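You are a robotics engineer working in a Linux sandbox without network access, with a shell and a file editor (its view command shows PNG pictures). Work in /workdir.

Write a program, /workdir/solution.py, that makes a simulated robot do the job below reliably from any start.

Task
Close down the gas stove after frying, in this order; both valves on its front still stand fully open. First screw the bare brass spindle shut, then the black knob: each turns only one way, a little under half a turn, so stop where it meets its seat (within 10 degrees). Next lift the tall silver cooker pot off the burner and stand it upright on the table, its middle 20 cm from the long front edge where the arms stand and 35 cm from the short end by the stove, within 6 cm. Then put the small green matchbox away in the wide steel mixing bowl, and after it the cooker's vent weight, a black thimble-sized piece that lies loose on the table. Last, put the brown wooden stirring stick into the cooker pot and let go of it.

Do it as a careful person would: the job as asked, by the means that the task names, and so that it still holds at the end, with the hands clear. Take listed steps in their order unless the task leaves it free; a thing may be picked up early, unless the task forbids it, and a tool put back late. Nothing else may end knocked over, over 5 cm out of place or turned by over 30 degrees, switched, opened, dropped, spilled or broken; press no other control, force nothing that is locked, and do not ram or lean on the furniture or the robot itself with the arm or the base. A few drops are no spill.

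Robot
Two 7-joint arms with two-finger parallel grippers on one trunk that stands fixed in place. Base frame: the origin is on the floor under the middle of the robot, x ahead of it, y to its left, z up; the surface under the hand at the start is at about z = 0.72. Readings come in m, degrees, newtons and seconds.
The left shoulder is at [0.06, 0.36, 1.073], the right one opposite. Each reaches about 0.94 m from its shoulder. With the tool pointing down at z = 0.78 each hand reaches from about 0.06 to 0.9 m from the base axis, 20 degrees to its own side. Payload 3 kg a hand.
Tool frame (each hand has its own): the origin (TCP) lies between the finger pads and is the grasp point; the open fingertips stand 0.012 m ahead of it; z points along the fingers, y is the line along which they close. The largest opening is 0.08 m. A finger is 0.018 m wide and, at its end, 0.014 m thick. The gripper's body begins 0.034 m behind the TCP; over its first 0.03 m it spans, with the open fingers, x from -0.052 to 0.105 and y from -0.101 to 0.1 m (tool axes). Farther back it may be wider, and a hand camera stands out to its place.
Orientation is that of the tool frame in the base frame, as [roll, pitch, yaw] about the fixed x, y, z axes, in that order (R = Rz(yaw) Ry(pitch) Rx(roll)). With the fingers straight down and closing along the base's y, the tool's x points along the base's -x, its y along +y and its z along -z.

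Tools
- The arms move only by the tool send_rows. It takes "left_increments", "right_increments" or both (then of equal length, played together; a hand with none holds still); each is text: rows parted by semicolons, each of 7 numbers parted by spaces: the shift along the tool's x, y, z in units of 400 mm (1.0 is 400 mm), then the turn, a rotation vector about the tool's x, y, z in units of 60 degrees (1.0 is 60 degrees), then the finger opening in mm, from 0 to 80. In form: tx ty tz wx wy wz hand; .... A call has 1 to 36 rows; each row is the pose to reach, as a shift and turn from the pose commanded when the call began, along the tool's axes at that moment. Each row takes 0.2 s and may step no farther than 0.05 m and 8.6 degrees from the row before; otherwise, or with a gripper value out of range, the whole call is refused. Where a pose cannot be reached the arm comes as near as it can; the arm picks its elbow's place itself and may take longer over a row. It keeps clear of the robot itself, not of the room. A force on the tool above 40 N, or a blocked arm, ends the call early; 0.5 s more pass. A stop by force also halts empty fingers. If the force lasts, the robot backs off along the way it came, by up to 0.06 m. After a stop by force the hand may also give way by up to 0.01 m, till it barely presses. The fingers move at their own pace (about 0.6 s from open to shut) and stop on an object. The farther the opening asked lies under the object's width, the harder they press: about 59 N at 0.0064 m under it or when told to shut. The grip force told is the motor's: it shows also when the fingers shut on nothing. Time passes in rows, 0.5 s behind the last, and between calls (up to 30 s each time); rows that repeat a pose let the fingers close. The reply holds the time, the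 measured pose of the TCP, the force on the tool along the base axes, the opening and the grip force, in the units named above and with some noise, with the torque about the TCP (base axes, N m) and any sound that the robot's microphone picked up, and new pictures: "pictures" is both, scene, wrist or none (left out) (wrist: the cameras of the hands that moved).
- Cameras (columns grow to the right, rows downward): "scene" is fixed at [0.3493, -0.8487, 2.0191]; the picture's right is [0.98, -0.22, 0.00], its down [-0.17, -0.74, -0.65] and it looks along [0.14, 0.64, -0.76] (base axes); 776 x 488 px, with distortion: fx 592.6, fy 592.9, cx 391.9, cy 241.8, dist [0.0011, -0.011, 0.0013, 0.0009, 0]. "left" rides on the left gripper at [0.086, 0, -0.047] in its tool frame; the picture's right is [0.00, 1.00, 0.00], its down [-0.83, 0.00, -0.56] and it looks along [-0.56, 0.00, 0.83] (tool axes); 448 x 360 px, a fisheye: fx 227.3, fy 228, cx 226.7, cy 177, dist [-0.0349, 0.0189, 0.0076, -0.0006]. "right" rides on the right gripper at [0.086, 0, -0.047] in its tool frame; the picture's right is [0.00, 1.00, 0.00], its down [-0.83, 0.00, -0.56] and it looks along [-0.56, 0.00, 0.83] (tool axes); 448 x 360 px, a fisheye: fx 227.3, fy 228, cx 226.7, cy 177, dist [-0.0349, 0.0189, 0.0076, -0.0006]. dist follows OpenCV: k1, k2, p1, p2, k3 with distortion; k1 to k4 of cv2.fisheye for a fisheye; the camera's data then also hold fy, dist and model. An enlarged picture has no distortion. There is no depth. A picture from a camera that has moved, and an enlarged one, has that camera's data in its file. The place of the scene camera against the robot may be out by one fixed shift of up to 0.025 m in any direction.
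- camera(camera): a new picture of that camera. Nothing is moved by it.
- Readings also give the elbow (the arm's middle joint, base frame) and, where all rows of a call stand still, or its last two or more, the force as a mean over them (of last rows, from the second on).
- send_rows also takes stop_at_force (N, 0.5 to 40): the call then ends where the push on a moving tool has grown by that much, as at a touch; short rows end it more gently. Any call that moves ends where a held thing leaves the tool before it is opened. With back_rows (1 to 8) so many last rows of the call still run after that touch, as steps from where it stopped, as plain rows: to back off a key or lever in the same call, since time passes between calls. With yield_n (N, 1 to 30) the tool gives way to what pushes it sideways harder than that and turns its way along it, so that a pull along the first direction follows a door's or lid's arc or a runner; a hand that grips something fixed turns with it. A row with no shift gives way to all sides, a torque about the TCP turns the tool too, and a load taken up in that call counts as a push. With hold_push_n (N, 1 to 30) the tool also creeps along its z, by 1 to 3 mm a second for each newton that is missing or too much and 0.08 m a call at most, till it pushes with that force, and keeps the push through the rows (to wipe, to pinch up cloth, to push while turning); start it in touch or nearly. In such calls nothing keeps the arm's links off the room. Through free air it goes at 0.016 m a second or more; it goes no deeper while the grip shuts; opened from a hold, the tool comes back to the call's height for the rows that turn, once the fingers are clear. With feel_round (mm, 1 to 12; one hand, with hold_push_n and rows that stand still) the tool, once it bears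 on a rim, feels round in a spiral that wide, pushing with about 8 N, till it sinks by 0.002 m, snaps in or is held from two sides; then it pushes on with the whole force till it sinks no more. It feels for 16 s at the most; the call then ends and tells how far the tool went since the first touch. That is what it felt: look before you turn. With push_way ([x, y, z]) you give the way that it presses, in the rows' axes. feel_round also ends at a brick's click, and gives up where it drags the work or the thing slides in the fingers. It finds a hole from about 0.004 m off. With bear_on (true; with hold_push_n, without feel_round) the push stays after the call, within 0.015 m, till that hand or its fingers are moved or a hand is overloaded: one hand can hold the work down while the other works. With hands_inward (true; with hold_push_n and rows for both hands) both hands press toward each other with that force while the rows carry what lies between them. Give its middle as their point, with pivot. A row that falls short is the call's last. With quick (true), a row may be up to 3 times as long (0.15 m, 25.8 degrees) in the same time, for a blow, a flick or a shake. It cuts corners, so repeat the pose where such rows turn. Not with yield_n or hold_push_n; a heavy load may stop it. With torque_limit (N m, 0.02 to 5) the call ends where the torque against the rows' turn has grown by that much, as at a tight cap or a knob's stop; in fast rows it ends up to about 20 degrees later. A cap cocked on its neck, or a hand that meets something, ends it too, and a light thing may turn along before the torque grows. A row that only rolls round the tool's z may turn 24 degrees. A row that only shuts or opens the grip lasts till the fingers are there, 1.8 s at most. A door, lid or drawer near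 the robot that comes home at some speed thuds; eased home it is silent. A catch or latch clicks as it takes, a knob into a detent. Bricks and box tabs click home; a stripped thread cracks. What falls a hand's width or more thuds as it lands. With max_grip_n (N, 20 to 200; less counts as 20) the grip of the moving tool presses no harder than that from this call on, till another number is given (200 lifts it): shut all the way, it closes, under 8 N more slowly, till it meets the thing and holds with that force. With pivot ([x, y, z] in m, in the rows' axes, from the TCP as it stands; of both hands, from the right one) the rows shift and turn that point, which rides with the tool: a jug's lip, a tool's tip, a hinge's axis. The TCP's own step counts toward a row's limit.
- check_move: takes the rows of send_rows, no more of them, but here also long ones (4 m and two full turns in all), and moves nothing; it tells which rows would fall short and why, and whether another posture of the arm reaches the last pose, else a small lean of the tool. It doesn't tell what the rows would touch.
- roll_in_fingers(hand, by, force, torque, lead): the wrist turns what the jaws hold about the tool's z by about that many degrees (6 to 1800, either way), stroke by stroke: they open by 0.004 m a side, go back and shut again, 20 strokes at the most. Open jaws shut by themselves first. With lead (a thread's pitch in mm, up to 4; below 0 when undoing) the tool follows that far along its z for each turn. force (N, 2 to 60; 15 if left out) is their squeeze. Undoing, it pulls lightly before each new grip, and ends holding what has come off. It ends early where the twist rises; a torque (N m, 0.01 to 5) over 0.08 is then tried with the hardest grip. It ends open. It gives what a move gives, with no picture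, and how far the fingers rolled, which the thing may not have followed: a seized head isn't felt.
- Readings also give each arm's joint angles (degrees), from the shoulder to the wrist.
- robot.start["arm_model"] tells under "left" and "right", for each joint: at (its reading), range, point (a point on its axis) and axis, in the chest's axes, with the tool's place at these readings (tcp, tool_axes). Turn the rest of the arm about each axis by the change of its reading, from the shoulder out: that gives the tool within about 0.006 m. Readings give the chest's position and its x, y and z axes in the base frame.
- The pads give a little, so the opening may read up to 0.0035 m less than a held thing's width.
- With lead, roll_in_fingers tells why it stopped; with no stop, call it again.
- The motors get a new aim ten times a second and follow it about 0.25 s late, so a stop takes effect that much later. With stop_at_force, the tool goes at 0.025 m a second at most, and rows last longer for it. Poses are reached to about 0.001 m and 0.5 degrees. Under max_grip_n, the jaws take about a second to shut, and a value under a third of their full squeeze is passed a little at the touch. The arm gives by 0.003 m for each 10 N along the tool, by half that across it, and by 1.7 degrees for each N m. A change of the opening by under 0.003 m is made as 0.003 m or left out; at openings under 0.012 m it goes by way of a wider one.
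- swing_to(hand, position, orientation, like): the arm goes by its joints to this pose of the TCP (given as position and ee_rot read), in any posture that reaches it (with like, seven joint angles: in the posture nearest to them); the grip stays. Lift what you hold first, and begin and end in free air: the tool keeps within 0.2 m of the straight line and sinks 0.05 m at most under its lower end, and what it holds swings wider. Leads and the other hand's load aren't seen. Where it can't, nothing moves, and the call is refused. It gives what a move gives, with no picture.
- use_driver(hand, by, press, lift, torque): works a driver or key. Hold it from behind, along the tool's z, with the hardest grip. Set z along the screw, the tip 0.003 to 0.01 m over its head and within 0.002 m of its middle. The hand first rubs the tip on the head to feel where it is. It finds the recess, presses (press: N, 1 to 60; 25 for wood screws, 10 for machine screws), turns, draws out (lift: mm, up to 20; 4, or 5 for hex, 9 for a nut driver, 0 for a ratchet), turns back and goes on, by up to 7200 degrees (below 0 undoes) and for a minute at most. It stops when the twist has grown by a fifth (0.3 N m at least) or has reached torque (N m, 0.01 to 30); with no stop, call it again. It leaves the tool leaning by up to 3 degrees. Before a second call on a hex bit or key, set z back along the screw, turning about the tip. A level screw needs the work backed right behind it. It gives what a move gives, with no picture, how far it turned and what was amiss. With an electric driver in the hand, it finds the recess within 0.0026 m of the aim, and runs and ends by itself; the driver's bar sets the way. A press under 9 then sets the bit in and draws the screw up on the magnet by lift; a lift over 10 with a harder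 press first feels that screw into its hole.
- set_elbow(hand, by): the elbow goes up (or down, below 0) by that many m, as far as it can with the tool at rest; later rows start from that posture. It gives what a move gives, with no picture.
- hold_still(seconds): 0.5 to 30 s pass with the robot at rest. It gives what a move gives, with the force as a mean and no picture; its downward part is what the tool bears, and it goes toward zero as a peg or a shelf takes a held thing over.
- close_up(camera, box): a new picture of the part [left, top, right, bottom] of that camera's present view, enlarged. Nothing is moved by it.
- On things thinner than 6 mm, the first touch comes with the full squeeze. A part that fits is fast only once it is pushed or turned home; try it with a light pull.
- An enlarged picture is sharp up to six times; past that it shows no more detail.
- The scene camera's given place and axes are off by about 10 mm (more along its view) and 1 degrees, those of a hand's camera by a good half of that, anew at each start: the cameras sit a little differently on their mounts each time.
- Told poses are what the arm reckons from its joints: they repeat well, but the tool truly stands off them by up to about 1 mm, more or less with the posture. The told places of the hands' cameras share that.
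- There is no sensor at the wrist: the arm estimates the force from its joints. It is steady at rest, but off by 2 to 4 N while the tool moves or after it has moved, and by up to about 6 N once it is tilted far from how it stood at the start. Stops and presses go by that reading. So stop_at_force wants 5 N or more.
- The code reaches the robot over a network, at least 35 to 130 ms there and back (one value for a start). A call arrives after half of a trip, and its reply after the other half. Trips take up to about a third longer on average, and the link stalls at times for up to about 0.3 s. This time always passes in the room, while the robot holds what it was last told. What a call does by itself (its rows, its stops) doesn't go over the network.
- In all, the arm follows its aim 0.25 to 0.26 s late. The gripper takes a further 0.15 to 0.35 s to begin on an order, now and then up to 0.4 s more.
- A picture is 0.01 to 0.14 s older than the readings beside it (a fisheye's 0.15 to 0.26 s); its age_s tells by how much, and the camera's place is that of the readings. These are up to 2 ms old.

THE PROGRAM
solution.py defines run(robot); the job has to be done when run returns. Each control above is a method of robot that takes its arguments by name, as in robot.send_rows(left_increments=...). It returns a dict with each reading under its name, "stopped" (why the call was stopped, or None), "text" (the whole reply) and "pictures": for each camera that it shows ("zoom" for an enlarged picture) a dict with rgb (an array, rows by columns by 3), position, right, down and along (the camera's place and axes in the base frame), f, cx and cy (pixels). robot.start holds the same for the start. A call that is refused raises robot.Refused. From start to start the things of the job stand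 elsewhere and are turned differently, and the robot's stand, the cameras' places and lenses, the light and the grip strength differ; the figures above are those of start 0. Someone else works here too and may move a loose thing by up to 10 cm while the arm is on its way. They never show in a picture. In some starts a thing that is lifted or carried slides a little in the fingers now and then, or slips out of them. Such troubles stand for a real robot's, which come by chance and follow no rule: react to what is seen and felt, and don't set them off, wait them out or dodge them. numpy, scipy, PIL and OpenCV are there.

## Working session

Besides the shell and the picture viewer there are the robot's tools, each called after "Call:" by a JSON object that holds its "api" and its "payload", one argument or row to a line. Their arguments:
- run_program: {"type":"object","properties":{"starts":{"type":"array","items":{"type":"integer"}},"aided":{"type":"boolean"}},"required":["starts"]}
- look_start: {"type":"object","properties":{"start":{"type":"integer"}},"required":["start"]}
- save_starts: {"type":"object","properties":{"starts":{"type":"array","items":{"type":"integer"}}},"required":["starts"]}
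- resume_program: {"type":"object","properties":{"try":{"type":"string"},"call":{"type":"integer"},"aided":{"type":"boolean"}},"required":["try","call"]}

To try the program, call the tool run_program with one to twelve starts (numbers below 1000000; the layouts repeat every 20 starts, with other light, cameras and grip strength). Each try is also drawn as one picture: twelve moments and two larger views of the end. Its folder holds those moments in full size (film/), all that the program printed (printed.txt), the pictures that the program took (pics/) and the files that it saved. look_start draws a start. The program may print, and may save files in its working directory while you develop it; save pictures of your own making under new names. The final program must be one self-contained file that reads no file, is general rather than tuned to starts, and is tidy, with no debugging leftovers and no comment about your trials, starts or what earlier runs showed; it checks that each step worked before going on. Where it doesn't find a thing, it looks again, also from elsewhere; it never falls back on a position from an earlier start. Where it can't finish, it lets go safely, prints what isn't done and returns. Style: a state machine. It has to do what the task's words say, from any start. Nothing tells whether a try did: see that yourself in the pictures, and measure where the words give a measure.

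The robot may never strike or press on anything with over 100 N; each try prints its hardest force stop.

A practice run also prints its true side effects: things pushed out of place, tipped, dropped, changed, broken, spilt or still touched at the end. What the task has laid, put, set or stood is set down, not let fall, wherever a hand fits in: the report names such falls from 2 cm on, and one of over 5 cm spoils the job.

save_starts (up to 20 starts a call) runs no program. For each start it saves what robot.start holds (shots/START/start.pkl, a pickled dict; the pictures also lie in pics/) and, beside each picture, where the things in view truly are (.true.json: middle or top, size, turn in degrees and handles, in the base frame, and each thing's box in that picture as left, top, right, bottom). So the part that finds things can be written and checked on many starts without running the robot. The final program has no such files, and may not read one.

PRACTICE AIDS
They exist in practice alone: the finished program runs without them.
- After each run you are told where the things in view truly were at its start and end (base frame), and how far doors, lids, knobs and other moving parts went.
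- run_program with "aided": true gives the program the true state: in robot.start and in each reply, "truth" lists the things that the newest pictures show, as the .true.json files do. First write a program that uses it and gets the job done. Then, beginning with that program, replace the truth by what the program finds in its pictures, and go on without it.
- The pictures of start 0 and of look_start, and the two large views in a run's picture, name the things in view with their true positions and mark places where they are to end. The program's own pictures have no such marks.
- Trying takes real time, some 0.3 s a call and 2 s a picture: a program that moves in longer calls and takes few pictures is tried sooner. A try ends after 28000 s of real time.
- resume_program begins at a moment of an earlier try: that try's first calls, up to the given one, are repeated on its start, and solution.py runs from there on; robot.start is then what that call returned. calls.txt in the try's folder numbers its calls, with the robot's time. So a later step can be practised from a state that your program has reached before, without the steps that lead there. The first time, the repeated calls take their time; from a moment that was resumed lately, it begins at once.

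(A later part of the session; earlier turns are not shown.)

Call:
{"api": "run_program", "payload": {
  "starts": [18,3,101,0,2,4,7,9]
}}

```text
start 18: the program ran to its end; ended at 665 s after 492 calls; force stops 0; side effects: none; picture: runs/050_start18/film.png
truly, at the start (base frame, m): brass gas spindle middle [0.661, 0.272, 0.795], turned to 160.0 degrees (shut 0.0, open 160.0); black gas knob middle [0.661, -0.092, 0.795], turned to 160.0 degrees (shut 0.0, open 160.0); pressure cooker pot middle [0.833, 0.253, 0.913], turned -90.0 degrees; cooking table top [0.535, -0.316, 0.72], turned -90.0 degrees; matchbox middle [0.572, 0.228, 0.727], turned -42.0 degrees; steel mixing bowl middle [0.28, -0.371, 0.751], turned 90.0 degrees; cooker vent weight middle [0.469, -0.473, 0.729], turned 102.0 degrees; wooden stirring stick middle [0.452, 0.157, 0.724], turned -94.0 degrees; power key middle [0.694, -0.147, 0.898], slid to -0.0 (shut 0.0, open 0.002); plus key middle [0.703, -0.107, 0.9], slid to -0.0 (shut 0.0, open 0.002); blue jar lid middle [0.598, -0.189, 0.838], turned -90.0 degrees; minus key middle [0.709, -0.017, 0.9], slid to -0.0 (shut 0.0, open 0.002); egg middle [0.823, -0.102, 0.927], turned 169.0 degrees; egg middle [0.83, -0.048, 0.927], turned 22.0 degrees; turmeric jar middle [0.598, -0.189, 0.781], turned -90.0 degrees
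truly, at the end (base frame, m): black gas knob middle [0.661, -0.092, 0.795], turned to 0.0 degrees (shut 0.0, open 160.0); pressure cooker pot middle [0.376, 0.074, 0.788], turned -90.0 degrees; cooking table top [0.535, -0.316, 0.72], turned -90.0 degrees; matchbox middle [0.296, -0.383, 0.731], turned -35.0 degrees; steel mixing bowl middle [0.28, -0.371, 0.751], turned 90.0 degrees; cooker vent weight middle [0.26, -0.358, 0.733], turned 37.0 degrees; wooden stirring stick middle [0.375, 0.071, 0.769], turned -89.0 degrees
truly, parts that move: brass gas spindle turns from 0 (shut) to 160 (open) degrees: 160 at the start, 0 to 160 on the way, 0 at the end; black gas knob turns from 0 (shut) to 160 (open) degrees: 160 at the start, -0 to 160 on the way, 0 at the end; power key slides from 0 (shut) to 2 (open) mm: -0 at the start, -0 to -0 on the way, -0 at the end; plus key slides from 0 (shut) to 2 (open) mm: -0 at the start, -0 to -0 on the way, -0 at the end; minus key slides from 0 (shut) to 2 (open) mm: -0 at the start, -0 to -0 on the way, -0 at the end; matchbox tray slides from 0 (shut) to 36 (open) mm: 0 at the start, 0 to 0 on the way, 0 at the end
weight: the fingers do not get down to the weight

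start 3: the program ran to its end; ended at 491 s after 301 calls; force stops 0; side effects: wooden spatula was dropped, not set down; wooden stirring stick was let fall 6 cm into its place; picture: runs/050_start3/film.png
truly, at the start (base frame, m): brass gas spindle middle [0.661, 0.272, 0.795], turned to 160.0 degrees (shut 0.0, open 160.0); black gas knob middle [0.661, -0.092, 0.795], turned to 160.0 degrees (shut 0.0, open 160.0); pressure cooker pot middle [0.833, 0.253, 0.913], turned -90.0 degrees; cooking table top [0.535, -0.316, 0.72], turned -90.0 degrees; matchbox middle [0.572, 0.228, 0.727], turned -42.0 degrees; steel mixing bowl middle [0.342, -0.322, 0.751], turned -109.0 degrees; cooker vent weight middle [0.477, -0.345, 0.729], turned -28.0 degrees; wooden stirring stick middle [0.388, 0.252, 0.724], turned 8.0 degrees; power key middle [0.694, -0.147, 0.898], slid to -0.0 (shut 0.0, open 0.002); plus key middle [0.703, -0.107, 0.9], slid to -0.0 (shut 0.0, open 0.002); blue jar lid middle [0.598, -0.189, 0.838], turned -90.0 degrees; minus key middle [0.709, -0.017, 0.9], slid to -0.0 (shut 0.0, open 0.002); egg middle [0.823, -0.102, 0.927], turned 169.0 degrees; egg middle [0.83, -0.048, 0.927], turned 22.0 degrees; turmeric jar middle [0.598, -0.189, 0.781], turned -90.0 degrees
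truly, at the end (base frame, m): brass gas spindle middle [0.661, 0.272, 0.795], turned to 0.0 degrees (shut 0.0, open 160.0); black gas knob middle [0.661, -0.092, 0.795], turned to 0.0 degrees (shut 0.0, open 160.0); pressure cooker pot middle [0.378, 0.071, 0.788], turned -91.0 degrees; cooking table top [0.535, -0.316, 0.72], turned -90.0 degrees; matchbox middle [0.346, -0.31, 0.731], turned -120.0 degrees; steel mixing bowl middle [0.342, -0.322, 0.751], turned -109.0 degrees; cooker vent weight middle [0.326, -0.346, 0.733], turned 47.0 degrees; wooden stirring stick middle [0.375, 0.111, 0.801], turned -95.0 degrees
truly, parts that move: brass gas spindle turns from 0 (shut) to 160 (open) degrees: 160 at the start, -0 to 160 on the way, 0 at the end; black gas knob turns from 0 (shut) to 160 (open) degrees: 160 at the start, -0 to 160 on the way, 0 at the end; power key slides from 0 (shut) to 2 (open) mm: -0 at the start, -0 to -0 on the way, -0 at the end; plus key slides from 0 (shut) to 2 (open) mm: -0 at the start, -0 to -0 on the way, -0 at the end; minus key slides from 0 (shut) to 2 (open) mm: -0 at the start, -0 to -0 on the way, -0 at the end; matchbox tray slides from 0 (shut) to 36 (open) mm: 0 at the start, 0 to 0 on the way, 0 at the end

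start 101: the program ran to its end; ended at 526 s after 435 calls; force stops 0; side effects: none; picture: runs/050_start101/film.png
truly, at the start (base frame, m): brass gas spindle middle [0.661, 0.272, 0.795], turned to 160.0 degrees (shut 0.0, open 160.0); black gas knob middle [0.661, -0.092, 0.795], turned to 160.0 degrees (shut 0.0, open 160.0); pressure cooker pot middle [0.833, 0.253, 0.913], turned -90.0 degrees; cooking table top [0.535, -0.316, 0.72], turned -90.0 degrees; matchbox middle [0.572, 0.228, 0.727], turned -42.0 degrees; steel mixing bowl middle [0.332, -0.146, 0.751], turned 29.0 degrees; cooker vent weight middle [0.407, -0.288, 0.729], turned 47.0 degrees; wooden stirring stick middle [0.248, 0.229, 0.724], turned -34.0 degrees; blue jar lid middle [0.598, -0.189, 0.838], turned -90.0 degrees; power key middle [0.694, -0.147, 0.898], slid to -0.0 (shut 0.0, open 0.002)
truly, at the end (base frame, m): brass gas spindle middle [0.661, 0.272, 0.795], turned to 0.0 degrees (shut 0.0, open 160.0); black gas knob middle [0.661, -0.092, 0.795], turned to 0.0 degrees (shut 0.0, open 160.0); pressure cooker pot middle [0.377, 0.074, 0.788], turned -91.0 degrees; cooking table top [0.535, -0.316, 0.72], turned -90.0 degrees; matchbox middle [0.336, -0.155, 0.731], turned -59.0 degrees; steel mixing bowl middle [0.332, -0.146, 0.751], turned 29.0 degrees; cooker vent weight middle [0.36, -0.13, 0.733], turned -13.0 degrees; wooden stirring stick middle [0.227, 0.216, 0.724], turned -90.0 degrees
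truly, parts that move: brass gas spindle turns from 0 (shut) to 160 (open) degrees: 160 at the start, 0 to 160 on the way, 0 at the end; black gas knob turns from 0 (shut) to 160 (open) degrees: 160 at the start, -0 to 160 on the way, 0 at the end; power key slides from 0 (shut) to 2 (open) mm: -0 at the start, -0 to -0 on the way, -0 at the end; plus key slides from 0 (shut) to 2 (open) mm: -0 at the start, -0 to -0 on the way, -0 at the end; minus key slides from 0 (shut) to 2 (open) mm: -0 at the start, -0 to -0 on the way, -0 at the end; matchbox tray slides from 0 (shut) to 36 (open) mm: 0 at the start, 0 to 0 on the way, 0 at the end
stick: no hand gets at the stick
stick: no hand gets at the stick
stick: no hand gets at the stick
stick: no hand gets at the stick
stick: no hand gets at the stick
stick: no hand gets at the stick
stick: no hand gets at the stick
stick: no hand gets at the stick
not done: put the stick in the pot

start 0: the program ran to its end; ended at 548 s after 319 calls; force stops 0; side effects: none; picture: runs/050_start0/film.png
truly, at the start (base frame, m): black gas knob middle [0.661, -0.092, 0.795], turned to 160.0 degrees (shut 0.0, open 160.0); pressure cooker pot middle [0.833, 0.253, 0.913], turned -90.0 degrees; cooking table top [0.535, -0.316, 0.72], turned -90.0 degrees; matchbox middle [0.572, 0.228, 0.727], turned -42.0 degrees; steel mixing bowl middle [0.272, -0.136, 0.751], turned 73.0 degrees; cooker vent weight middle [0.279, -0.287, 0.729], turned 101.0 degrees; wooden stirring stick middle [0.303, 0.286, 0.724], turned 175.0 degrees; plus key middle [0.703, -0.107, 0.9], slid to -0.0 (shut 0.0, open 0.002); power key middle [0.694, -0.147, 0.898], slid to -0.0 (shut 0.0, open 0.002); minus key middle [0.709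, -0.017, 0.9], slid to -0.0 (shut 0.0, open 0.002); blue jar lid middle [0.598, -0.189, 0.838], turned -90.0 degrees; egg middle [0.824, -0.102, 0.927], turned 169.0 degrees; egg middle [0.83, -0.048, 0.927], turned 22.0 degrees
truly, at the end (base frame, m): brass gas spindle middle [0.661, 0.272, 0.795], turned to 0.0 degrees (shut 0.0, open 160.0); black gas knob middle [0.661, -0.092, 0.795], turned to 0.0 degrees (shut 0.0, open 160.0); pressure cooker pot middle [0.374, 0.073, 0.788], turned -91.0 degrees; cooking table top [0.535, -0.316, 0.72], turned -90.0 degrees; matchbox middle [0.271, -0.123, 0.731], turned -75.0 degrees; steel mixing bowl middle [0.272, -0.136, 0.751], turned 73.0 degrees; cooker vent weight middle [0.279, -0.161, 0.733], turned -96.0 degrees; wooden stirring stick middle [0.375, 0.073, 0.767], turned 89.0 degrees
truly, parts that move: black gas knob turns from 0 (shut) to 160 (open) degrees: 160 at the start, -0 to 160 on the way, 0 at the end; plus key slides from 0 (shut) to 2 (open) mm: -0 at the start, -0 to -0 on the way, -0 at the end; power key slides from 0 (shut) to 2 (open) mm: -0 at the start, -0 to -0 on the way, -0 at the end; minus key slides from 0 (shut) to 2 (open) mm: -0 at the start, -0 to -0 on the way, -0 at the end; brass gas spindle turns from 0 (shut) to 160 (open) degrees: 160 at the start, -0 to 160 on the way, 0 at the end; matchbox tray slides from 0 (shut) to 36 (open) mm: 0 at the start, 0 to 0 on the way, 0 at the end
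stick: the fingers missed the stick

start 2: the program ran to its end; ended at 526 s after 310 calls; force stops 0; side effects: none; picture: runs/050_start2/film.png
truly, at the start (base frame, m): brass gas spindle middle [0.661, 0.322, 0.795], turned to 160.0 degrees (shut 0.0, open 160.0); black gas knob middle [0.661, -0.042, 0.795], turned to 160.0 degrees (shut 0.0, open 160.0); pressure cooker pot middle [0.833, 0.303, 0.913], turned -90.0 degrees; cooking table top [0.535, -0.266, 0.72], turned -90.0 degrees; matchbox middle [0.572, 0.278, 0.727], turned -42.0 degrees; steel mixing bowl middle [0.266, -0.156, 0.751], turned -77.0 degrees; cooker vent weight middle [0.352, -0.298, 0.729], turned 17.0 degrees; wooden stirring stick middle [0.353, 0.25, 0.724], turned -8.0 degrees; power key middle [0.694, -0.097, 0.898], slid to -0.0 (shut 0.0, open 0.002); plus key middle [0.703, -0.057, 0.9], slid to -0.0 (shut 0.0, open 0.002); blue jar lid middle [0.598, -0.139, 0.838], turned -90.0 degrees; minus key middle [0.709, 0.033, 0.9], slid to -0.0 (shut 0.0, open 0.002); egg middle [0.824, -0.052, 0.927], turned 169.0 degrees
truly, at the end (base frame, m): brass gas spindle middle [0.661, 0.321, 0.795], turned to 0.0 degrees (shut 0.0, open 160.0); black gas knob middle [0.661, -0.043, 0.795], turned to 0.0 degrees (shut 0.0, open 160.0); pressure cooker pot middle [0.378, 0.126, 0.788], turned -90.0 degrees; cooking table top [0.535, -0.266, 0.72], turned -90.0 degrees; matchbox middle [0.271, -0.14, 0.731], turned -120.0 degrees; steel mixing bowl middle [0.266, -0.156, 0.751], turned -77.0 degrees; cooker vent weight middle [0.25, -0.177, 0.733], turned 107.0 degrees; wooden stirring stick middle [0.43, -0.094, 0.724], turned -119.0 degrees
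truly, parts that move: brass gas spindle turns from 0 (shut) to 160 (open) degrees: 160 at the start, -0 to 160 on the way, 0 at the end; black gas knob turns from 0 (shut) to 160 (open) degrees: 160 at the start, -0 to 160 on the way, 0 at the end; power key slides from 0 (shut) to 2 (open) mm: -0 at the start, -0 to -0 on the way, -0 at the end; plus key slides from 0 (shut) to 2 (open) mm: -0 at the start, -0 to -0 on the way, -0 at the end; minus key slides from 0 (shut) to 2 (open) mm: -0 at the start, -0 to -0 on the way, -0 at the end; matchbox tray slides from 0 (shut) to 36 (open) mm: 0 at the start, 0 to 0 on the way, 0 at the end
stick: no hand gets at the stick
stick: no hand gets at the stick
stick: no hand gets at the stick
stick: no hand gets at the stick
stick: no hand gets at the stick
stick: no hand gets at the stick
stick: no hand gets at the stick
stick: no hand gets at the stick
not done: put the stick in the pot

start 4: the program ran to its end; ended at 460 s after 285 calls; force stops 0; side effects: none; picture: runs/050_start4/film.png
truly, at the start (base frame, m): black gas knob middle [0.711, -0.092, 0.795], turned to 160.0 degrees (shut 0.0, open 160.0); pressure cooker pot middle [0.883, 0.253, 0.913], turned -90.0 degrees; cooking table top [0.585, -0.316, 0.72], turned -90.0 degrees; matchbox middle [0.622, 0.228, 0.727], turned -42.0 degrees; steel mixing bowl middle [0.374, -0.16, 0.751], turned 131.0 degrees; cooker vent weight middle [0.479, -0.481, 0.729], turned -130.0 degrees; wooden stirring stick middle [0.377, 0.35, 0.724], turned 49.0 degrees; blue jar lid middle [0.648, -0.189, 0.838], turned -90.0 degrees; egg middle [0.873, -0.102, 0.927], turned 169.0 degrees; egg middle [0.88, -0.048, 0.927], turned 22.0 degrees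; egg middle [0.925, -0.106, 0.927], turned -178.0 degrees
truly, at the end (base frame, m): brass gas spindle middle [0.711, 0.272, 0.795], turned to 0.0 degrees (shut 0.0, open 160.0); black gas knob middle [0.711, -0.092, 0.795], turned to 0.0 degrees (shut 0.0, open 160.0); pressure cooker pot middle [0.426, 0.067, 0.788], turned -92.0 degrees; cooking table top [0.585, -0.316, 0.72], turned -90.0 degrees; matchbox middle [0.372, -0.168, 0.731], turned -76.0 degrees; steel mixing bowl middle [0.374, -0.16, 0.751], turned 131.0 degrees; cooker vent weight middle [0.412, -0.146, 0.733], turned 84.0 degrees; wooden stirring stick middle [0.421, 0.071, 0.775], turned 105.0 degrees
truly, parts that move: black gas knob turns from 0 (shut) to 160 (open) degrees: 160 at the start, -0 to 160 on the way, 0 at the end; brass gas spindle turns from 0 (shut) to 160 (open) degrees: 160 at the start, -0 to 160 on the way, 0 at the end; power key slides from 0 (shut) to 2 (open) mm: -0 at the start, -0 to -0 on the way, -0 at the end; plus key slides from 0 (shut) to 2 (open) mm: -0 at the start, -0 to -0 on the way, -0 at the end; minus key slides from 0 (shut) to 2 (open) mm: -0 at the start, -0 to -0 on the way, -0 at the end; matchbox tray slides from 0 (shut) to 36 (open) mm: 0 at the start, 0 to 0 on the way, 0 at the end

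start 7: the program ran to its end; ended at 460 s after 261 calls; force stops 0; side effects: wooden stirring stick was let fall 2 cm into its place; picture: runs/050_start7/film.png
truly, at the start (base frame, m): brass gas spindle middle [0.761, 0.272, 0.795], turned to 160.0 degrees (shut 0.0, open 160.0); black gas knob middle [0.761, -0.092, 0.795], turned to 160.0 degrees (shut 0.0, open 160.0); pressure cooker pot middle [0.933, 0.253, 0.913], turned -90.0 degrees; cooking table top [0.635, -0.316, 0.72], turned -90.0 degrees; matchbox middle [0.672, 0.228, 0.727], turned -42.0 degrees; steel mixing bowl middle [0.479, -0.133, 0.751], turned -166.0 degrees; cooker vent weight middle [0.336, -0.401, 0.729], turned 74.0 degrees; wooden stirring stick middle [0.375, 0.404, 0.724], turned 169.0 degrees
truly, at the end (base frame, m): brass gas spindle middle [0.761, 0.271, 0.795], turned to 0.0 degrees (shut 0.0, open 160.0); black gas knob middle [0.761, -0.093, 0.795], turned to 0.0 degrees (shut 0.0, open 160.0); pressure cooker pot middle [0.479, 0.076, 0.788], turned -88.0 degrees; cooking table top [0.635, -0.316, 0.72], turned -90.0 degrees; matchbox middle [0.477, -0.138, 0.731], turned -134.0 degrees; steel mixing bowl middle [0.479, -0.133, 0.751], turned -166.0 degrees; cooker vent weight middle [0.454, -0.107, 0.733], turned -108.0 degrees; wooden stirring stick middle [0.485, 0.074, 0.768], turned 84.0 degrees
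truly, parts that move: brass gas spindle turns from 0 (shut) to 160 (open) degrees: 160 at the start, -0 to 160 on the way, 0 at the end; black gas knob turns from 0 (shut) to 160 (open) degrees: 160 at the start, -0 to 160 on the way, 0 at the end; power key slides from 0 (shut) to 2 (open) mm: -0 at the start, -0 to -0 on the way, -0 at the end; plus key slides from 0 (shut) to 2 (open) mm: -0 at the start, -0 to -0 on the way, -0 at the end; minus key slides from 0 (shut) to 2 (open) mm: -0 at the start, -0 to -0 on the way, -0 at the end; matchbox tray slides from 0 (shut) to 36 (open) mm: 0 at the start, 0 to 0 on the way, 0 at the end

start 9: the program ran to its end; ended at 543 s after 340 calls; force stops 1, the hardest at 54 N; side effects: wooden stirring stick was let fall 3 cm into its place; picture: runs/050_start9/film.png
truly, at the start (base frame, m): black gas knob middle [0.711, -0.042, 0.795], turned to 160.0 degrees (shut 0.0, open 160.0); pressure cooker pot middle [0.883, 0.303, 0.913], turned -90.0 degrees; cooking table top [0.585, -0.266, 0.72], turned -90.0 degrees; matchbox middle [0.622, 0.278, 0.727], turned -42.0 degrees; steel mixing bowl middle [0.339, -0.097, 0.751], turned -177.0 degrees; cooker vent weight middle [0.436, -0.419, 0.729], turned 45.0 degrees; wooden stirring stick middle [0.343, 0.299, 0.724], turned -158.0 degrees; power key middle [0.744, -0.097, 0.898], slid to -0.0 (shut 0.0, open 0.002); blue jar lid middle [0.648, -0.139, 0.838], turned -90.0 degrees; egg middle [0.874, -0.052, 0.927], turned 169.0 degrees; egg middle [0.88, 0.002, 0.927], turned 22.0 degrees; egg middle [0.925, -0.056, 0.927], turned -178.0 degrees; induction cooktop middle [0.883, -0.023, 0.872], turned -94.0 degrees; egg middle [0.946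, 0.001, 0.927], turned 115.0 degrees; turmeric jar middle [0.648, -0.139, 0.781], turned -90.0 degrees
truly, at the end (base frame, m): brass gas spindle middle [0.711, 0.322, 0.795], turned to 0.0 degrees (shut 0.0, open 160.0); black gas knob middle [0.711, -0.042, 0.795], turned to 0.0 degrees (shut 0.0, open 160.0); pressure cooker pot middle [0.428, 0.123, 0.788], turned -91.0 degrees; cooking table top [0.585, -0.266, 0.72], turned -90.0 degrees; matchbox middle [0.338, -0.084, 0.731], turned -75.0 degrees; steel mixing bowl middle [0.339, -0.097, 0.751], turned -177.0 degrees; cooker vent weight middle [0.345, -0.127, 0.733], turned 25.0 degrees; wooden stirring stick middle [0.428, 0.123, 0.767], turned 89.0 degrees
truly, parts that move: black gas knob turns from 0 (shut) to 160 (open) degrees: 160 at the start, -0 to 160 on the way, 0 at the end; power key slides from 0 (shut) to 2 (open) mm: -0 at the start, -0 to -0 on the way, -0 at the end; brass gas spindle turns from 0 (shut) to 160 (open) degrees: 160 at the start, -0 to 160 on the way, 0 at the end; minus key slides from 0 (shut) to 2 (open) mm: -0 at the start, -0 to -0 on the way, -0 at the end; plus key slides from 0 (shut) to 2 (open) mm: -0 at the start, -0 to -0 on the way, -0 at the end; matchbox tray slides from 0 (shut) to 36 (open) mm: 0 at the start, 0 to 0 on the way, 0 at the end
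```

```bash
cd /workdir && wc -l src/*.py && cat build.sh && cat dev/lg.sh && cat dev/ed.py && cat src/c_arm.py src/d_plan.py
```

```text
  141 src/a_geometry.py
   72 src/b1_calib.py
   64 src/b2_valves.py
  176 src/b3_things.py
  140 src/b4_room.py
  222 src/c_arm.py
  176 src/d_plan.py
  581 src/e_job.py
 1572 total
#!/bin/sh
# build.sh [final]: concatenates src/ into solution.py; "final" drops the lines marked "# dev"
cd /workdir
if [ "$1" = final ]; then cat src/*.py | grep -v '# dev$' > solution.py; else cat src/*.py > solution.py; fi
python3 -m py_compile solution.py
#!/bin/sh
# lg.sh run [from-pattern] [lines]
sed -n "/${2:-STATE make_room}/,\$p" /workdir/runs/$1/log.txt | sed 's/stopped in row \([0-9]*\) ([a-z]* hand): the force on the tool changed by as much as was asked[^[]*/touch row \1 /; s/Thing(centre=array//; s/array//; s/(the readings are[^[]*//' | head -${3:-70} | cut -c1-190
def sub(p,a,b,n=1):
    p='/workdir/src/'+[f for f in __import__('os').listdir('/workdir/src') if f.startswith(p)][0]
    s=open(p).read(); assert a in s,(p,a); open(p,'w').write(s.replace(a,b) if n==0 else s.replace(a,b,n))
def between(p,a,b,new):
    p='/workdir/src/'+[f for f in __import__('os').listdir('/workdir/src') if f.startswith(p)][0]
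    s=open(p).read(); i=s.index(a); j=s.index(b,i+1) if b else len(s); open(p,'w').write(s[:i]+new+s[j:])
# ---------------------------------------------------------------- the arms

class Setback(Exception):
    """A step did not work out; the state machine tries it afresh."""


class NotFound(Setback):
    """A search of the whole table has missed a thing."""


Load = namedtuple("Load", "name points width")           # what a hand holds, in the tool frame


class Arm:
    """One arm with its gripper and its camera."""

    def __init__(self, robot, side):
        self.robot, self.side = robot, side
        self.sign = 1 if side == "left" else -1
        self.shoulder = np.array([0.06, 0.36 * self.sign, 1.073])
        self.readings = {}
        self.take(robot.start)
        self.aim = self.pose
        self.jaws = min(80.0, self.opening * 1000)
        self.mount = np.zeros(6)
        self.load = None
        self.parked_posture = None

    def take(self, reply):
        prefix = self.side + "_"
        self.readings.update({key[len(prefix):]: value for key, value in reply.items() if key.startswith(prefix)})

    @property
    def pose(self):
        axes = Rotation.from_euler("xyz", self.readings["ee_rot"], degrees=True).as_matrix()
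        return np.array(self.readings["position"], float), axes

    @property
    def opening(self):
        return self.readings["opening"]

    @property
    def force(self):
        return np.array(self.readings["force"], float)

    def easy_yaw(self, position):
        """The yaw that leaves the last joint in the middle of its range."""
        return heading(position - self.shoulder) - 45 * self.sign

    def strain(self, position, axes):
        """How hard a pose is for this arm: near 0 where it is easy."""
        flange = position - axes[:, 2] * 0.207 - self.shoulder
        stretch = np.linalg.norm(flange - 0.088 * unit(flange - axes[:, 2] * (flange @ axes[:, 2])))
        twist = abs(self._yaw_and_lean(position, axes)[0] - self.easy_yaw(position))
        across = max(0.0, -self.sign * position[1] - 0.1) * max(0.0, 0.35 - position[0])
        return 15 * max(0.0, 0.3 - stretch) + 15 * max(0.0, stretch - 0.63) + (twist / 140) ** 4 + 70 * across

    @property
    def holds(self):
        """The name of what the fingers still hold, or None."""
        if self.load and self.opening < self.load.width / 2:
            self.load = None
        return self.load and self.load.name

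    def _yaw_and_lean(self, position, axes):
        way = np.cross(-Z, axes[:, 2])
        size = np.linalg.norm(way)
        lean = way * math.atan2(size, -axes[2, 2]) / max(size, 1e-9)
        upright = Rotation.from_rotvec(-lean).as_matrix() @ axes
        easy = self.easy_yaw(position)
        return easy + wrap(heading(-upright[:, 0]) - easy), lean

    def _line(self, start, end, step):
        """Poses from start to end that turn the way the wrist allows and keep away from the shoulder."""
        (yaw0, lean0), (yaw1, lean1) = self._yaw_and_lean(*start), self._yaw_and_lean(*end)
        if abs(wrap(yaw1 - yaw0)) < 20:
            yaw1 = yaw0 + wrap(yaw1 - yaw0)
        parts = np.linspace(0, 1, 201)
        points = np.linspace(start[0], end[0], len(parts))
        radii = radius_from(self.shoulder, points)
        least = np.interp(parts, [0, 1], np.minimum(radii[[0, -1]], 0.38))
        points[:, :2] += (points - self.shoulder)[:, :2] * np.maximum(least / radii - 1, 0)[:, None]
        swing = math.hypot(yaw1 - yaw0, math.degrees(np.linalg.norm(lean1 - lean0)))
        effort = np.cumsum([0, *np.maximum(np.linalg.norm(np.diff(points, axis=0), axis=1) / step, swing / 5.5 / 200 + 1e-9)])
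        stops = np.interp(np.linspace(0, effort[-1], math.ceil(effort[-1]) + 1)[1:], effort, parts)
        return [(np.array([np.interp(part, parts, column) for column in points.T]),
                 Rotation.from_rotvec(lean0 + (lean1 - lean0) * part).as_matrix() @ downward(yaw0 + (yaw1 - yaw0) * part))
                for part in stops]

    def _rows(self, poses):
        origin, frame = self.aim
        rows = [[*(frame.T @ (position - origin) / 0.4),
                 *(Rotation.from_matrix(frame.T @ axes).as_rotvec(degrees=True) / 60), self.jaws]
                for position, axes in poses]
        return {self.side + "_increments": ";".join(" ".join(f"{value:.6f}" for value in row) for row in rows)}

    def reaches(self, way):
        """Whether the arm could go through these poses from where it is."""
        poses = []
        for start, end in zip([self.aim, *way], way):
            poses += self._line(start, end, 0.03)[::-5][::-1]
        try:
            text = self.robot.check_move(**self._rows(poses))["text"]
            if 'fall short' in text: log('    cm', self.side, way[-1][0], len(poses), text[:230].replace(chr(10), ' '))  # dev
            return "fall short" not in text
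        except self.robot.Refused:
            return False

    def follow(self, way, step=0.035, jaws=None, rest=0, **options):
        """Go through the poses of way; returns why the arm was stopped, or None."""
        if jaws is not None:
            self.jaws = float(np.clip(jaws, 0, 80))
        poses, last = [], self.aim
        for pose in way:
            poses += self._line(last, pose, step)
            last = pose
        poses += [last] * rest
        for first in range(0, len(poses), 36):
            part = poses[first:first + 36]
            reply = self.robot.send_rows(**self._rows(part), **options)
            self.take(reply)
            if reply['stopped']: log('stop', self.side, reply['stopped'], self.pose[0], self.force, self.opening)  # dev
            self.aim = self.pose if reply["stopped"] else part[-1]
            if reply["stopped"]:
                return reply["stopped"]
        return None

    def pass_through(self, way, **options):
        """Go through poses in free air."""
        stopped = self.follow(way, **options)
        if stopped:
            raise Setback(f"the {self.side} arm was stopped ({stopped})")

    def is_at(self, position, axes, within):
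        here, frame = self.pose
        return np.linalg.norm(here - position) < within and angle_between(frame, axes) < within * 600

    def move(self, position, axes=None, within=0.003, **options):
        """Go straight to a pose through free air, and make sure that the tool is there."""
        goal = (np.array(position, float), self.aim[1] if axes is None else axes)
        for _ in range(3):
            self.pass_through([goal], **options)
            if self.is_at(*goal, within):
                return
            log('short', self.side, goal[0], np.round((self.pose[0]-goal[0])*1000,1), round(angle_between(self.pose[1],goal[1]),1), self.readings['joint angles'])  # dev
            self.aim = self.pose
        raise Setback(f"the {self.side} arm does not reach {np.round(goal[0], 2)}")

    def way_to(self, position, axes, via=()):
        """Poses that lead to a pose at a height that clears all in front of the stove."""
        here, frame = self.aim
        points = np.vstack([hand_points(WIDEST), *([self.load.points] if self.load else [])])
        height = STOVE_TOP + 0.012 - min((points @ frame[2]).min(), (points @ axes[2]).min())
        way = [(at_height(here, height), frame)] if here[2] < height else []
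        way += [(at_height(point, height), frame) for point in via]
        if position[2] < height:
            way.append((at_height(position, height), axes))
        return way + [(position, axes)]

    def travel(self, position, axes, via=(), within=0.003, **options):
        self.pass_through(self.way_to(position, axes, via)[:-1], **options)
        self.move(position, axes, within, **options)

    def park(self):
        """Go out of the way, and back to the posture of the first time there if the arm has wandered from it."""
        place = np.array([0.35, 0.76 * self.sign, 1.18])
        if apart(self.aim[0], place) < 0.01:
            return
        self.pass_through(self.way_to(place, DOWN), step=0.045)
        angles = self.readings["joint angles"]
        log('park', self.side, angles)  # dev
        self.parked_posture = self.parked_posture or list(angles)
        if np.abs(np.subtract(angles, self.parked_posture)).max() > 70 or not self.is_at(place, DOWN, 0.02):
            self.aim = self.pose
            self.take(self.robot.swing_to(hand=self.side, position=list(place), orientation=[180.0, 0.0, 180.0],
                                          like=self.parked_posture))
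            self.aim = self.pose
            log('SWUNG', self.readings['joint angles'], self.pose[0])  # dev

    def feel_to(self, position, force=7, **options):
        """Go slowly to a position, stopping at a touch; returns by how much the tool stayed short."""
        self.follow([(position, self.aim[1])], step=0.005, stop_at_force=force, **options)
        return np.linalg.norm(self.pose[0] - position)

    def touch_down(self):
        """Feel for the table from just above it, and bring the fingertips within a millimetre of it."""
        position, axes = self.aim
        before = self.force[2]
        for depth in np.arange(1, 7) * 0.001:
            self.follow([(position - Z * depth, axes)], rest=1)
            if self.force[2] > before + 3 and self.pose[0][2] > self.aim[0][2] + 0.0005:
                break
        log('touch', depth, before, self.force[2], self.pose[0][2])  # dev
        self.follow([(at_height(position, self.pose[0][2] + 0.001), axes)])

    def open(self, width):
        self.load = None
        self.follow([self.aim], jaws=width * 1000, rest=4)

    def shut(self, force=200):
        self.follow([self.aim], jaws=0, rest=7, max_grip_n=force)

    def look_from(self, place, axes):
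        """A picture with the camera at this place, or as near to it as the arm gets."""
        self.pass_through(self.way_to(place - axes @ CAMERA_AT, axes), rest=1)
        if not self.is_at(*self.aim, 0.003):
            self.aim = self.pose
        return self.look()

    def look(self):
        return View(self.robot.camera(camera=self.side)["pictures"][self.side], self.mount)

    def enlarge(self, view, points, least=75):
        """An enlarged picture of the part of view that holds these points, least pixels wide or more."""
        pixels = view.project(np.reshape(points, (-1, 3)))
        size = np.array(view.gray.shape[::-1])
        side = int(np.clip(np.ptp(pixels, axis=0).max(), least, size.min()))
        corner = np.clip((pixels.min(0) + pixels.max(0) - side) / 2, 0, size - side).astype(int)
        box = [int(value) for value in (*corner, *(corner + side))]
        return View(self.robot.close_up(camera=self.side, box=box)["pictures"]["zoom"], self.mount)


# ---------------------------------------------------------------- planning

Grasp = namedtuple("Grasp", "arm position axes width opening")
PITCHES = (0, 15, -15, 30, -30)
LIFTS = (0.0, 0.03, 0.06, 0.1)


def crowding(gap):
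    """The cost of passing something so closely."""
    return 100.0 if gap < 0.002 else 2 * max(0.0, 1 - gap / 0.03) ** 2


def lookout(point, axes, height):
    """The pose of a tool turned like this whose camera sees a point clear of the fingers, from this much higher."""
    eye = axes @ unit([-0.32, 0, 1])
    return point - eye * height / -eye[2] - axes @ CAMERA_AT, axes


def holds_on(name, thing, anywhere):
    """Where and how the fingers can close on a thing: (cost, point, yaw, width)."""
    if name == "weight":
        return [(0.0, thing.centre, yaw, WEIGHT_SIZE[1]) for yaw in range(0, 360, 15)]
    if name == "matchbox":
        return [(quarter % 2 * 3.0, thing.centre, thing.heading + 90 * quarter, BOX_SIZE[1 - quarter % 2])
                for quarter in range(4)]
    places = np.linspace(-0.07, 0.07, 5) if anywhere else (-0.07, 0.07)
    return [(3 * abs(along) if anywhere else 0.2 * (along > 0) + 0.5 * ((along > 0) != (flip > 0)),
             thing.centre + level(thing.heading) * along, thing.heading + flip, 0.02 + along * 0.05)
            for along in places for flip in (0, 180)]


def grasps(kitchen, arms, name, anywhere=False, things=None):
    """The ways to take a thing off the table with their costs, best first; arms gives each arm's own cost."""
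    thing, found = kitchen.things[name], []
    for cost, point, yaw, width in holds_on(name, thing, anywhere):
        opening = width + (0.012 if name == "matchbox" else 0.018)
        for pitch in PITCHES:
            axes = downward(yaw, pitch)
            hand = hand_points(opening) @ axes.T
            position = at_height(point, TABLE_Z + 0.002 - (FINGER @ axes[2]).min())
            swept = np.vstack([position + hand + Z * lift for lift in LIFTS])
            gap = min(kitchen.gap(swept, (name,), things), position[2] + (HAND_BODY @ axes[2]).min() - TABLE_Z)
            room = crowding(gap) + kitchen.clutter(position + hand) / 3 + 3 * kitchen.was_blocked(axes)
            slant = abs(pitch) / (15 if name == "stick" else 40)
            found += [(cost + room + slant + own + arm.strain(position, axes), Grasp(arm, position, axes, width, opening))
                      for arm, own in arms.items()]
    return sorted((entry for entry in found if entry[0] < 20), key=lambda entry: entry[0])


def first_that(test, ranked, most=40):
    """The first of some ranked entries that passes a test, or None."""
    return next((entry for _, entry in ranked[:most] if test(entry)), None)


def places_in_bowl(kitchen, arm):
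    """Poses that bring the held thing as low into the bowl as the hand allows, best first.

    The matchbox lies toward one side, which leaves room for the weight beside it.
    """
    bowl, load, found = kitchen.things["bowl"], arm.load, []
    hand = hand_points(load.width + RELEASE)
    ring = bowl.centre + np.array([level(angle) for angle in range(0, 360, 10)]) * 0.029
    for yaw in range(0, 360, 15):
        for pitch in PITCHES:
            axes = downward(yaw, pitch)
            held = load.points @ axes.T
            middle = held.mean(axis=0)
            if load.name == "matchbox":
                length = np.append(np.linalg.svd((held - middle)[:, :2], full_matrices=False)[2][0], 0)
                spots = [bowl.centre + length * side for side in (-0.011, 0.011)]
            elif kitchen.box_in_bowl is None:
                spots = [bowl.centre]
            else:
                spots = [ring[side_gap("matchbox", kitchen.box_in_bowl, ring - bowl.centre).argmax()]]
            for spot in spots:
                position = at_height(spot - middle, BOWL_FLOOR - held[:, 2].min())
                position = position + Z * lift_over_wall("bowl", bowl, position + hand @ axes.T, 0.004)
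                fall = position[2] + middle[2] - SIZES[load.name][2] / 2 - BOWL_FLOOR
                tilt = np.ptp(held[:, 2]) - SIZES[load.name][2]
                gap = kitchen.gap(position + hand @ axes.T, ("bowl",))
                if fall < 0.035 and gap > 0.004:
                    room = crowding(gap) + kitchen.clutter(position + hand @ axes.T) / 2 + 3 * kitchen.was_blocked(axes)
                    found.append((100 * fall + 40 * tilt + room + arm.strain(position, axes), (position, axes)))
    return sorted(found, key=lambda entry: entry[0])


def places_in_pot(kitchen, arm):
    """Poses that stand the held stick on the pot's floor, as flat as the hand allows, best first."""
    pot, load, found = kitchen.things["pot"], arm.load, []
    hand = hand_points(load.width + RELEASE)
    side = 1 if load.points[:, 0].mean() < 0 else -1
    for yaw in range(0, 360, 15):
        for pitch in range(-10, 80, 2):
            axes = downward(yaw, side * pitch)
            held = load.points @ axes.T
            way = level(yaw) * side
            slope = np.ptp(held[:, 2])
            foot = pot.centre + way * (0.08 - (held @ way).max()) - np.cross(Z, way) * (held @ np.cross(Z, way)).mean()
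            position = at_height(foot, TABLE_Z + 0.005 - held[:, 2].min())
            if held[held[:, 2].argmin()] @ way > 0 and slope < 0.16 \
                    and lift_over_wall("pot", pot, position + np.vstack([hand @ axes.T, held]), 0.005) == 0:
                found.append((10 * slope + arm.strain(position, axes) + 3 * kitchen.was_blocked(axes), (position, axes)))
                break
    return sorted(found, key=lambda entry: entry[0])


def free_places(kitchen, arm, things, reachers):
    """Poses that lay the held thing where it has room and the reachers can take it again, best first."""
    load, found = arm.load, []
    hand = hand_points(load.width + RELEASE)
    here, frame = arm.aim
    for x in kitchen.corner[0] + np.arange(0.05, 0.31, 0.04):
        for y in kitchen.corner[1] - np.arange(0.05, 1.0, 0.04):
            for swing in range(-180, 180, 30):
                axes = turn(Z, swing - heading(frame[:, 1]) + 90) @ frame
                held = load.points @ axes.T
                position = np.array([x, y, TABLE_Z]) - at_height(held.mean(axis=0), held[:, 2].min())
                strain = arm.strain(position, axes)
                if strain > 1 or not kitchen.on_table(position + held, 0.03).all():
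                    continue
                room = min(kitchen.gap(position + held, (load.name,), things), 0.2,
                           kitchen.floor.lookup(kitchen.spare, position + held).min())
                if room > 0.03:
                    far = sum(max(0.0, abs(apart((x, y), other.shoulder) - 0.47) - 0.12) for other in reachers)
                    found.append((strain + 10 * (far - room) + 0.5 * apart(position, here), (position, axes)))
    return [(cost, (position, axes)) for cost, (position, axes) in sorted(found, key=lambda entry: entry[0])[:150]
            if kitchen.gap(position + hand @ axes.T) > 0.015
            and kitchen.clutter(position + np.vstack([hand, load.points]) @ axes.T) < 0.5]


def pot_spot(kitchen, without):
    """Where the pot is to stand: near its goal, and clear of the things around."""
    goal = kitchen.pot_goal
    others = [(name, thing) for name, thing in kitchen.things.items() if name not in ("pot", *without)]

    def room(spot):
        return min((side_gap(name, thing, spot) - POT_RADIUS for name, thing in others), default=1.0)

    spots = [goal + level(angle) * radius for radius in (0, 0.01, 0.02, 0.03, 0.04) for angle in range(0, 360, 20)]
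    best = min(spots, key=lambda spot: 0.6 * apart(spot, goal) - min(room(spot), 0.025))
    return best, room(best)


# The pads slip on the spindle where it is stiff. The edge of a finger's white shank bites
# better when it is pressed on the spindle's end; it has to lie close to the middle of that.
FINGER_EDGE = np.array([-0.0074, 0.0095, 0.0113])
EDGE_SHIFTS = (0.0, -0.001, 0.001, 0.0, -0.002, 0.002)
EDGE_PRESS, ARM_STIFFNESS = 37.5, 8000.0


def spindle_pose(tip, angle, out, point=np.zeros(3)):
    """The pose, turned round the spindle by angle, that has a point of the tool this far out from its tip."""
    axes = turn(PANEL_OUT, angle) @ facing_panel(0, 40, 0)
    return tip + PANEL_OUT * out - axes @ point, axes


# The knob sits too deep under the cooktop for a grip, so a corner of the shut
# fingers pushes its fin round: one corner for the first stroke, another for the rest.
PUSH_CORNERS = (np.array([-0.008, -0.014, 0.012]), np.array([0.008, -0.014, 0.012]))
PUSH_LEANS = np.array([[80, -23, 11, 38], [120, -27, 17, 39], [150, -29, 17, 41]], float)
LAST_LEAN = (-16, 1, 44)
SHUT_FINGERS = block((-0.008, 0.008), (-0.014, 0.014), (-0.006, 0.012), 0.001)


def push_pose(pivot, stroke, angle, lead=0.0):
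    """The pose whose fingertip touches the fin at this angle, and presses into it by lead."""
    radius, depth = 0.013, 0.021
    lean = [np.interp(angle, PUSH_LEANS[:, 0], column) for column in PUSH_LEANS.T[1:]] if stroke == 0 else LAST_LEAN
    axes, corner = facing_panel(*lean), PUSH_CORNERS[stroke]
    along, behind = dial(angle), dial(angle + 90)
    finger = (SHUT_FINGERS - corner) @ axes.T
    beside_fin = (finger @ PANEL_OUT + depth < FIN_TOP - 0.001) & (finger @ along + radius < FIN_REACH - 0.001)
    aside = FIN_HALF_WIDTH - (finger[beside_fin] @ behind).min() - lead
    return pivot + PANEL_OUT * depth + along * radius + behind * aside - axes @ corner, axes
```

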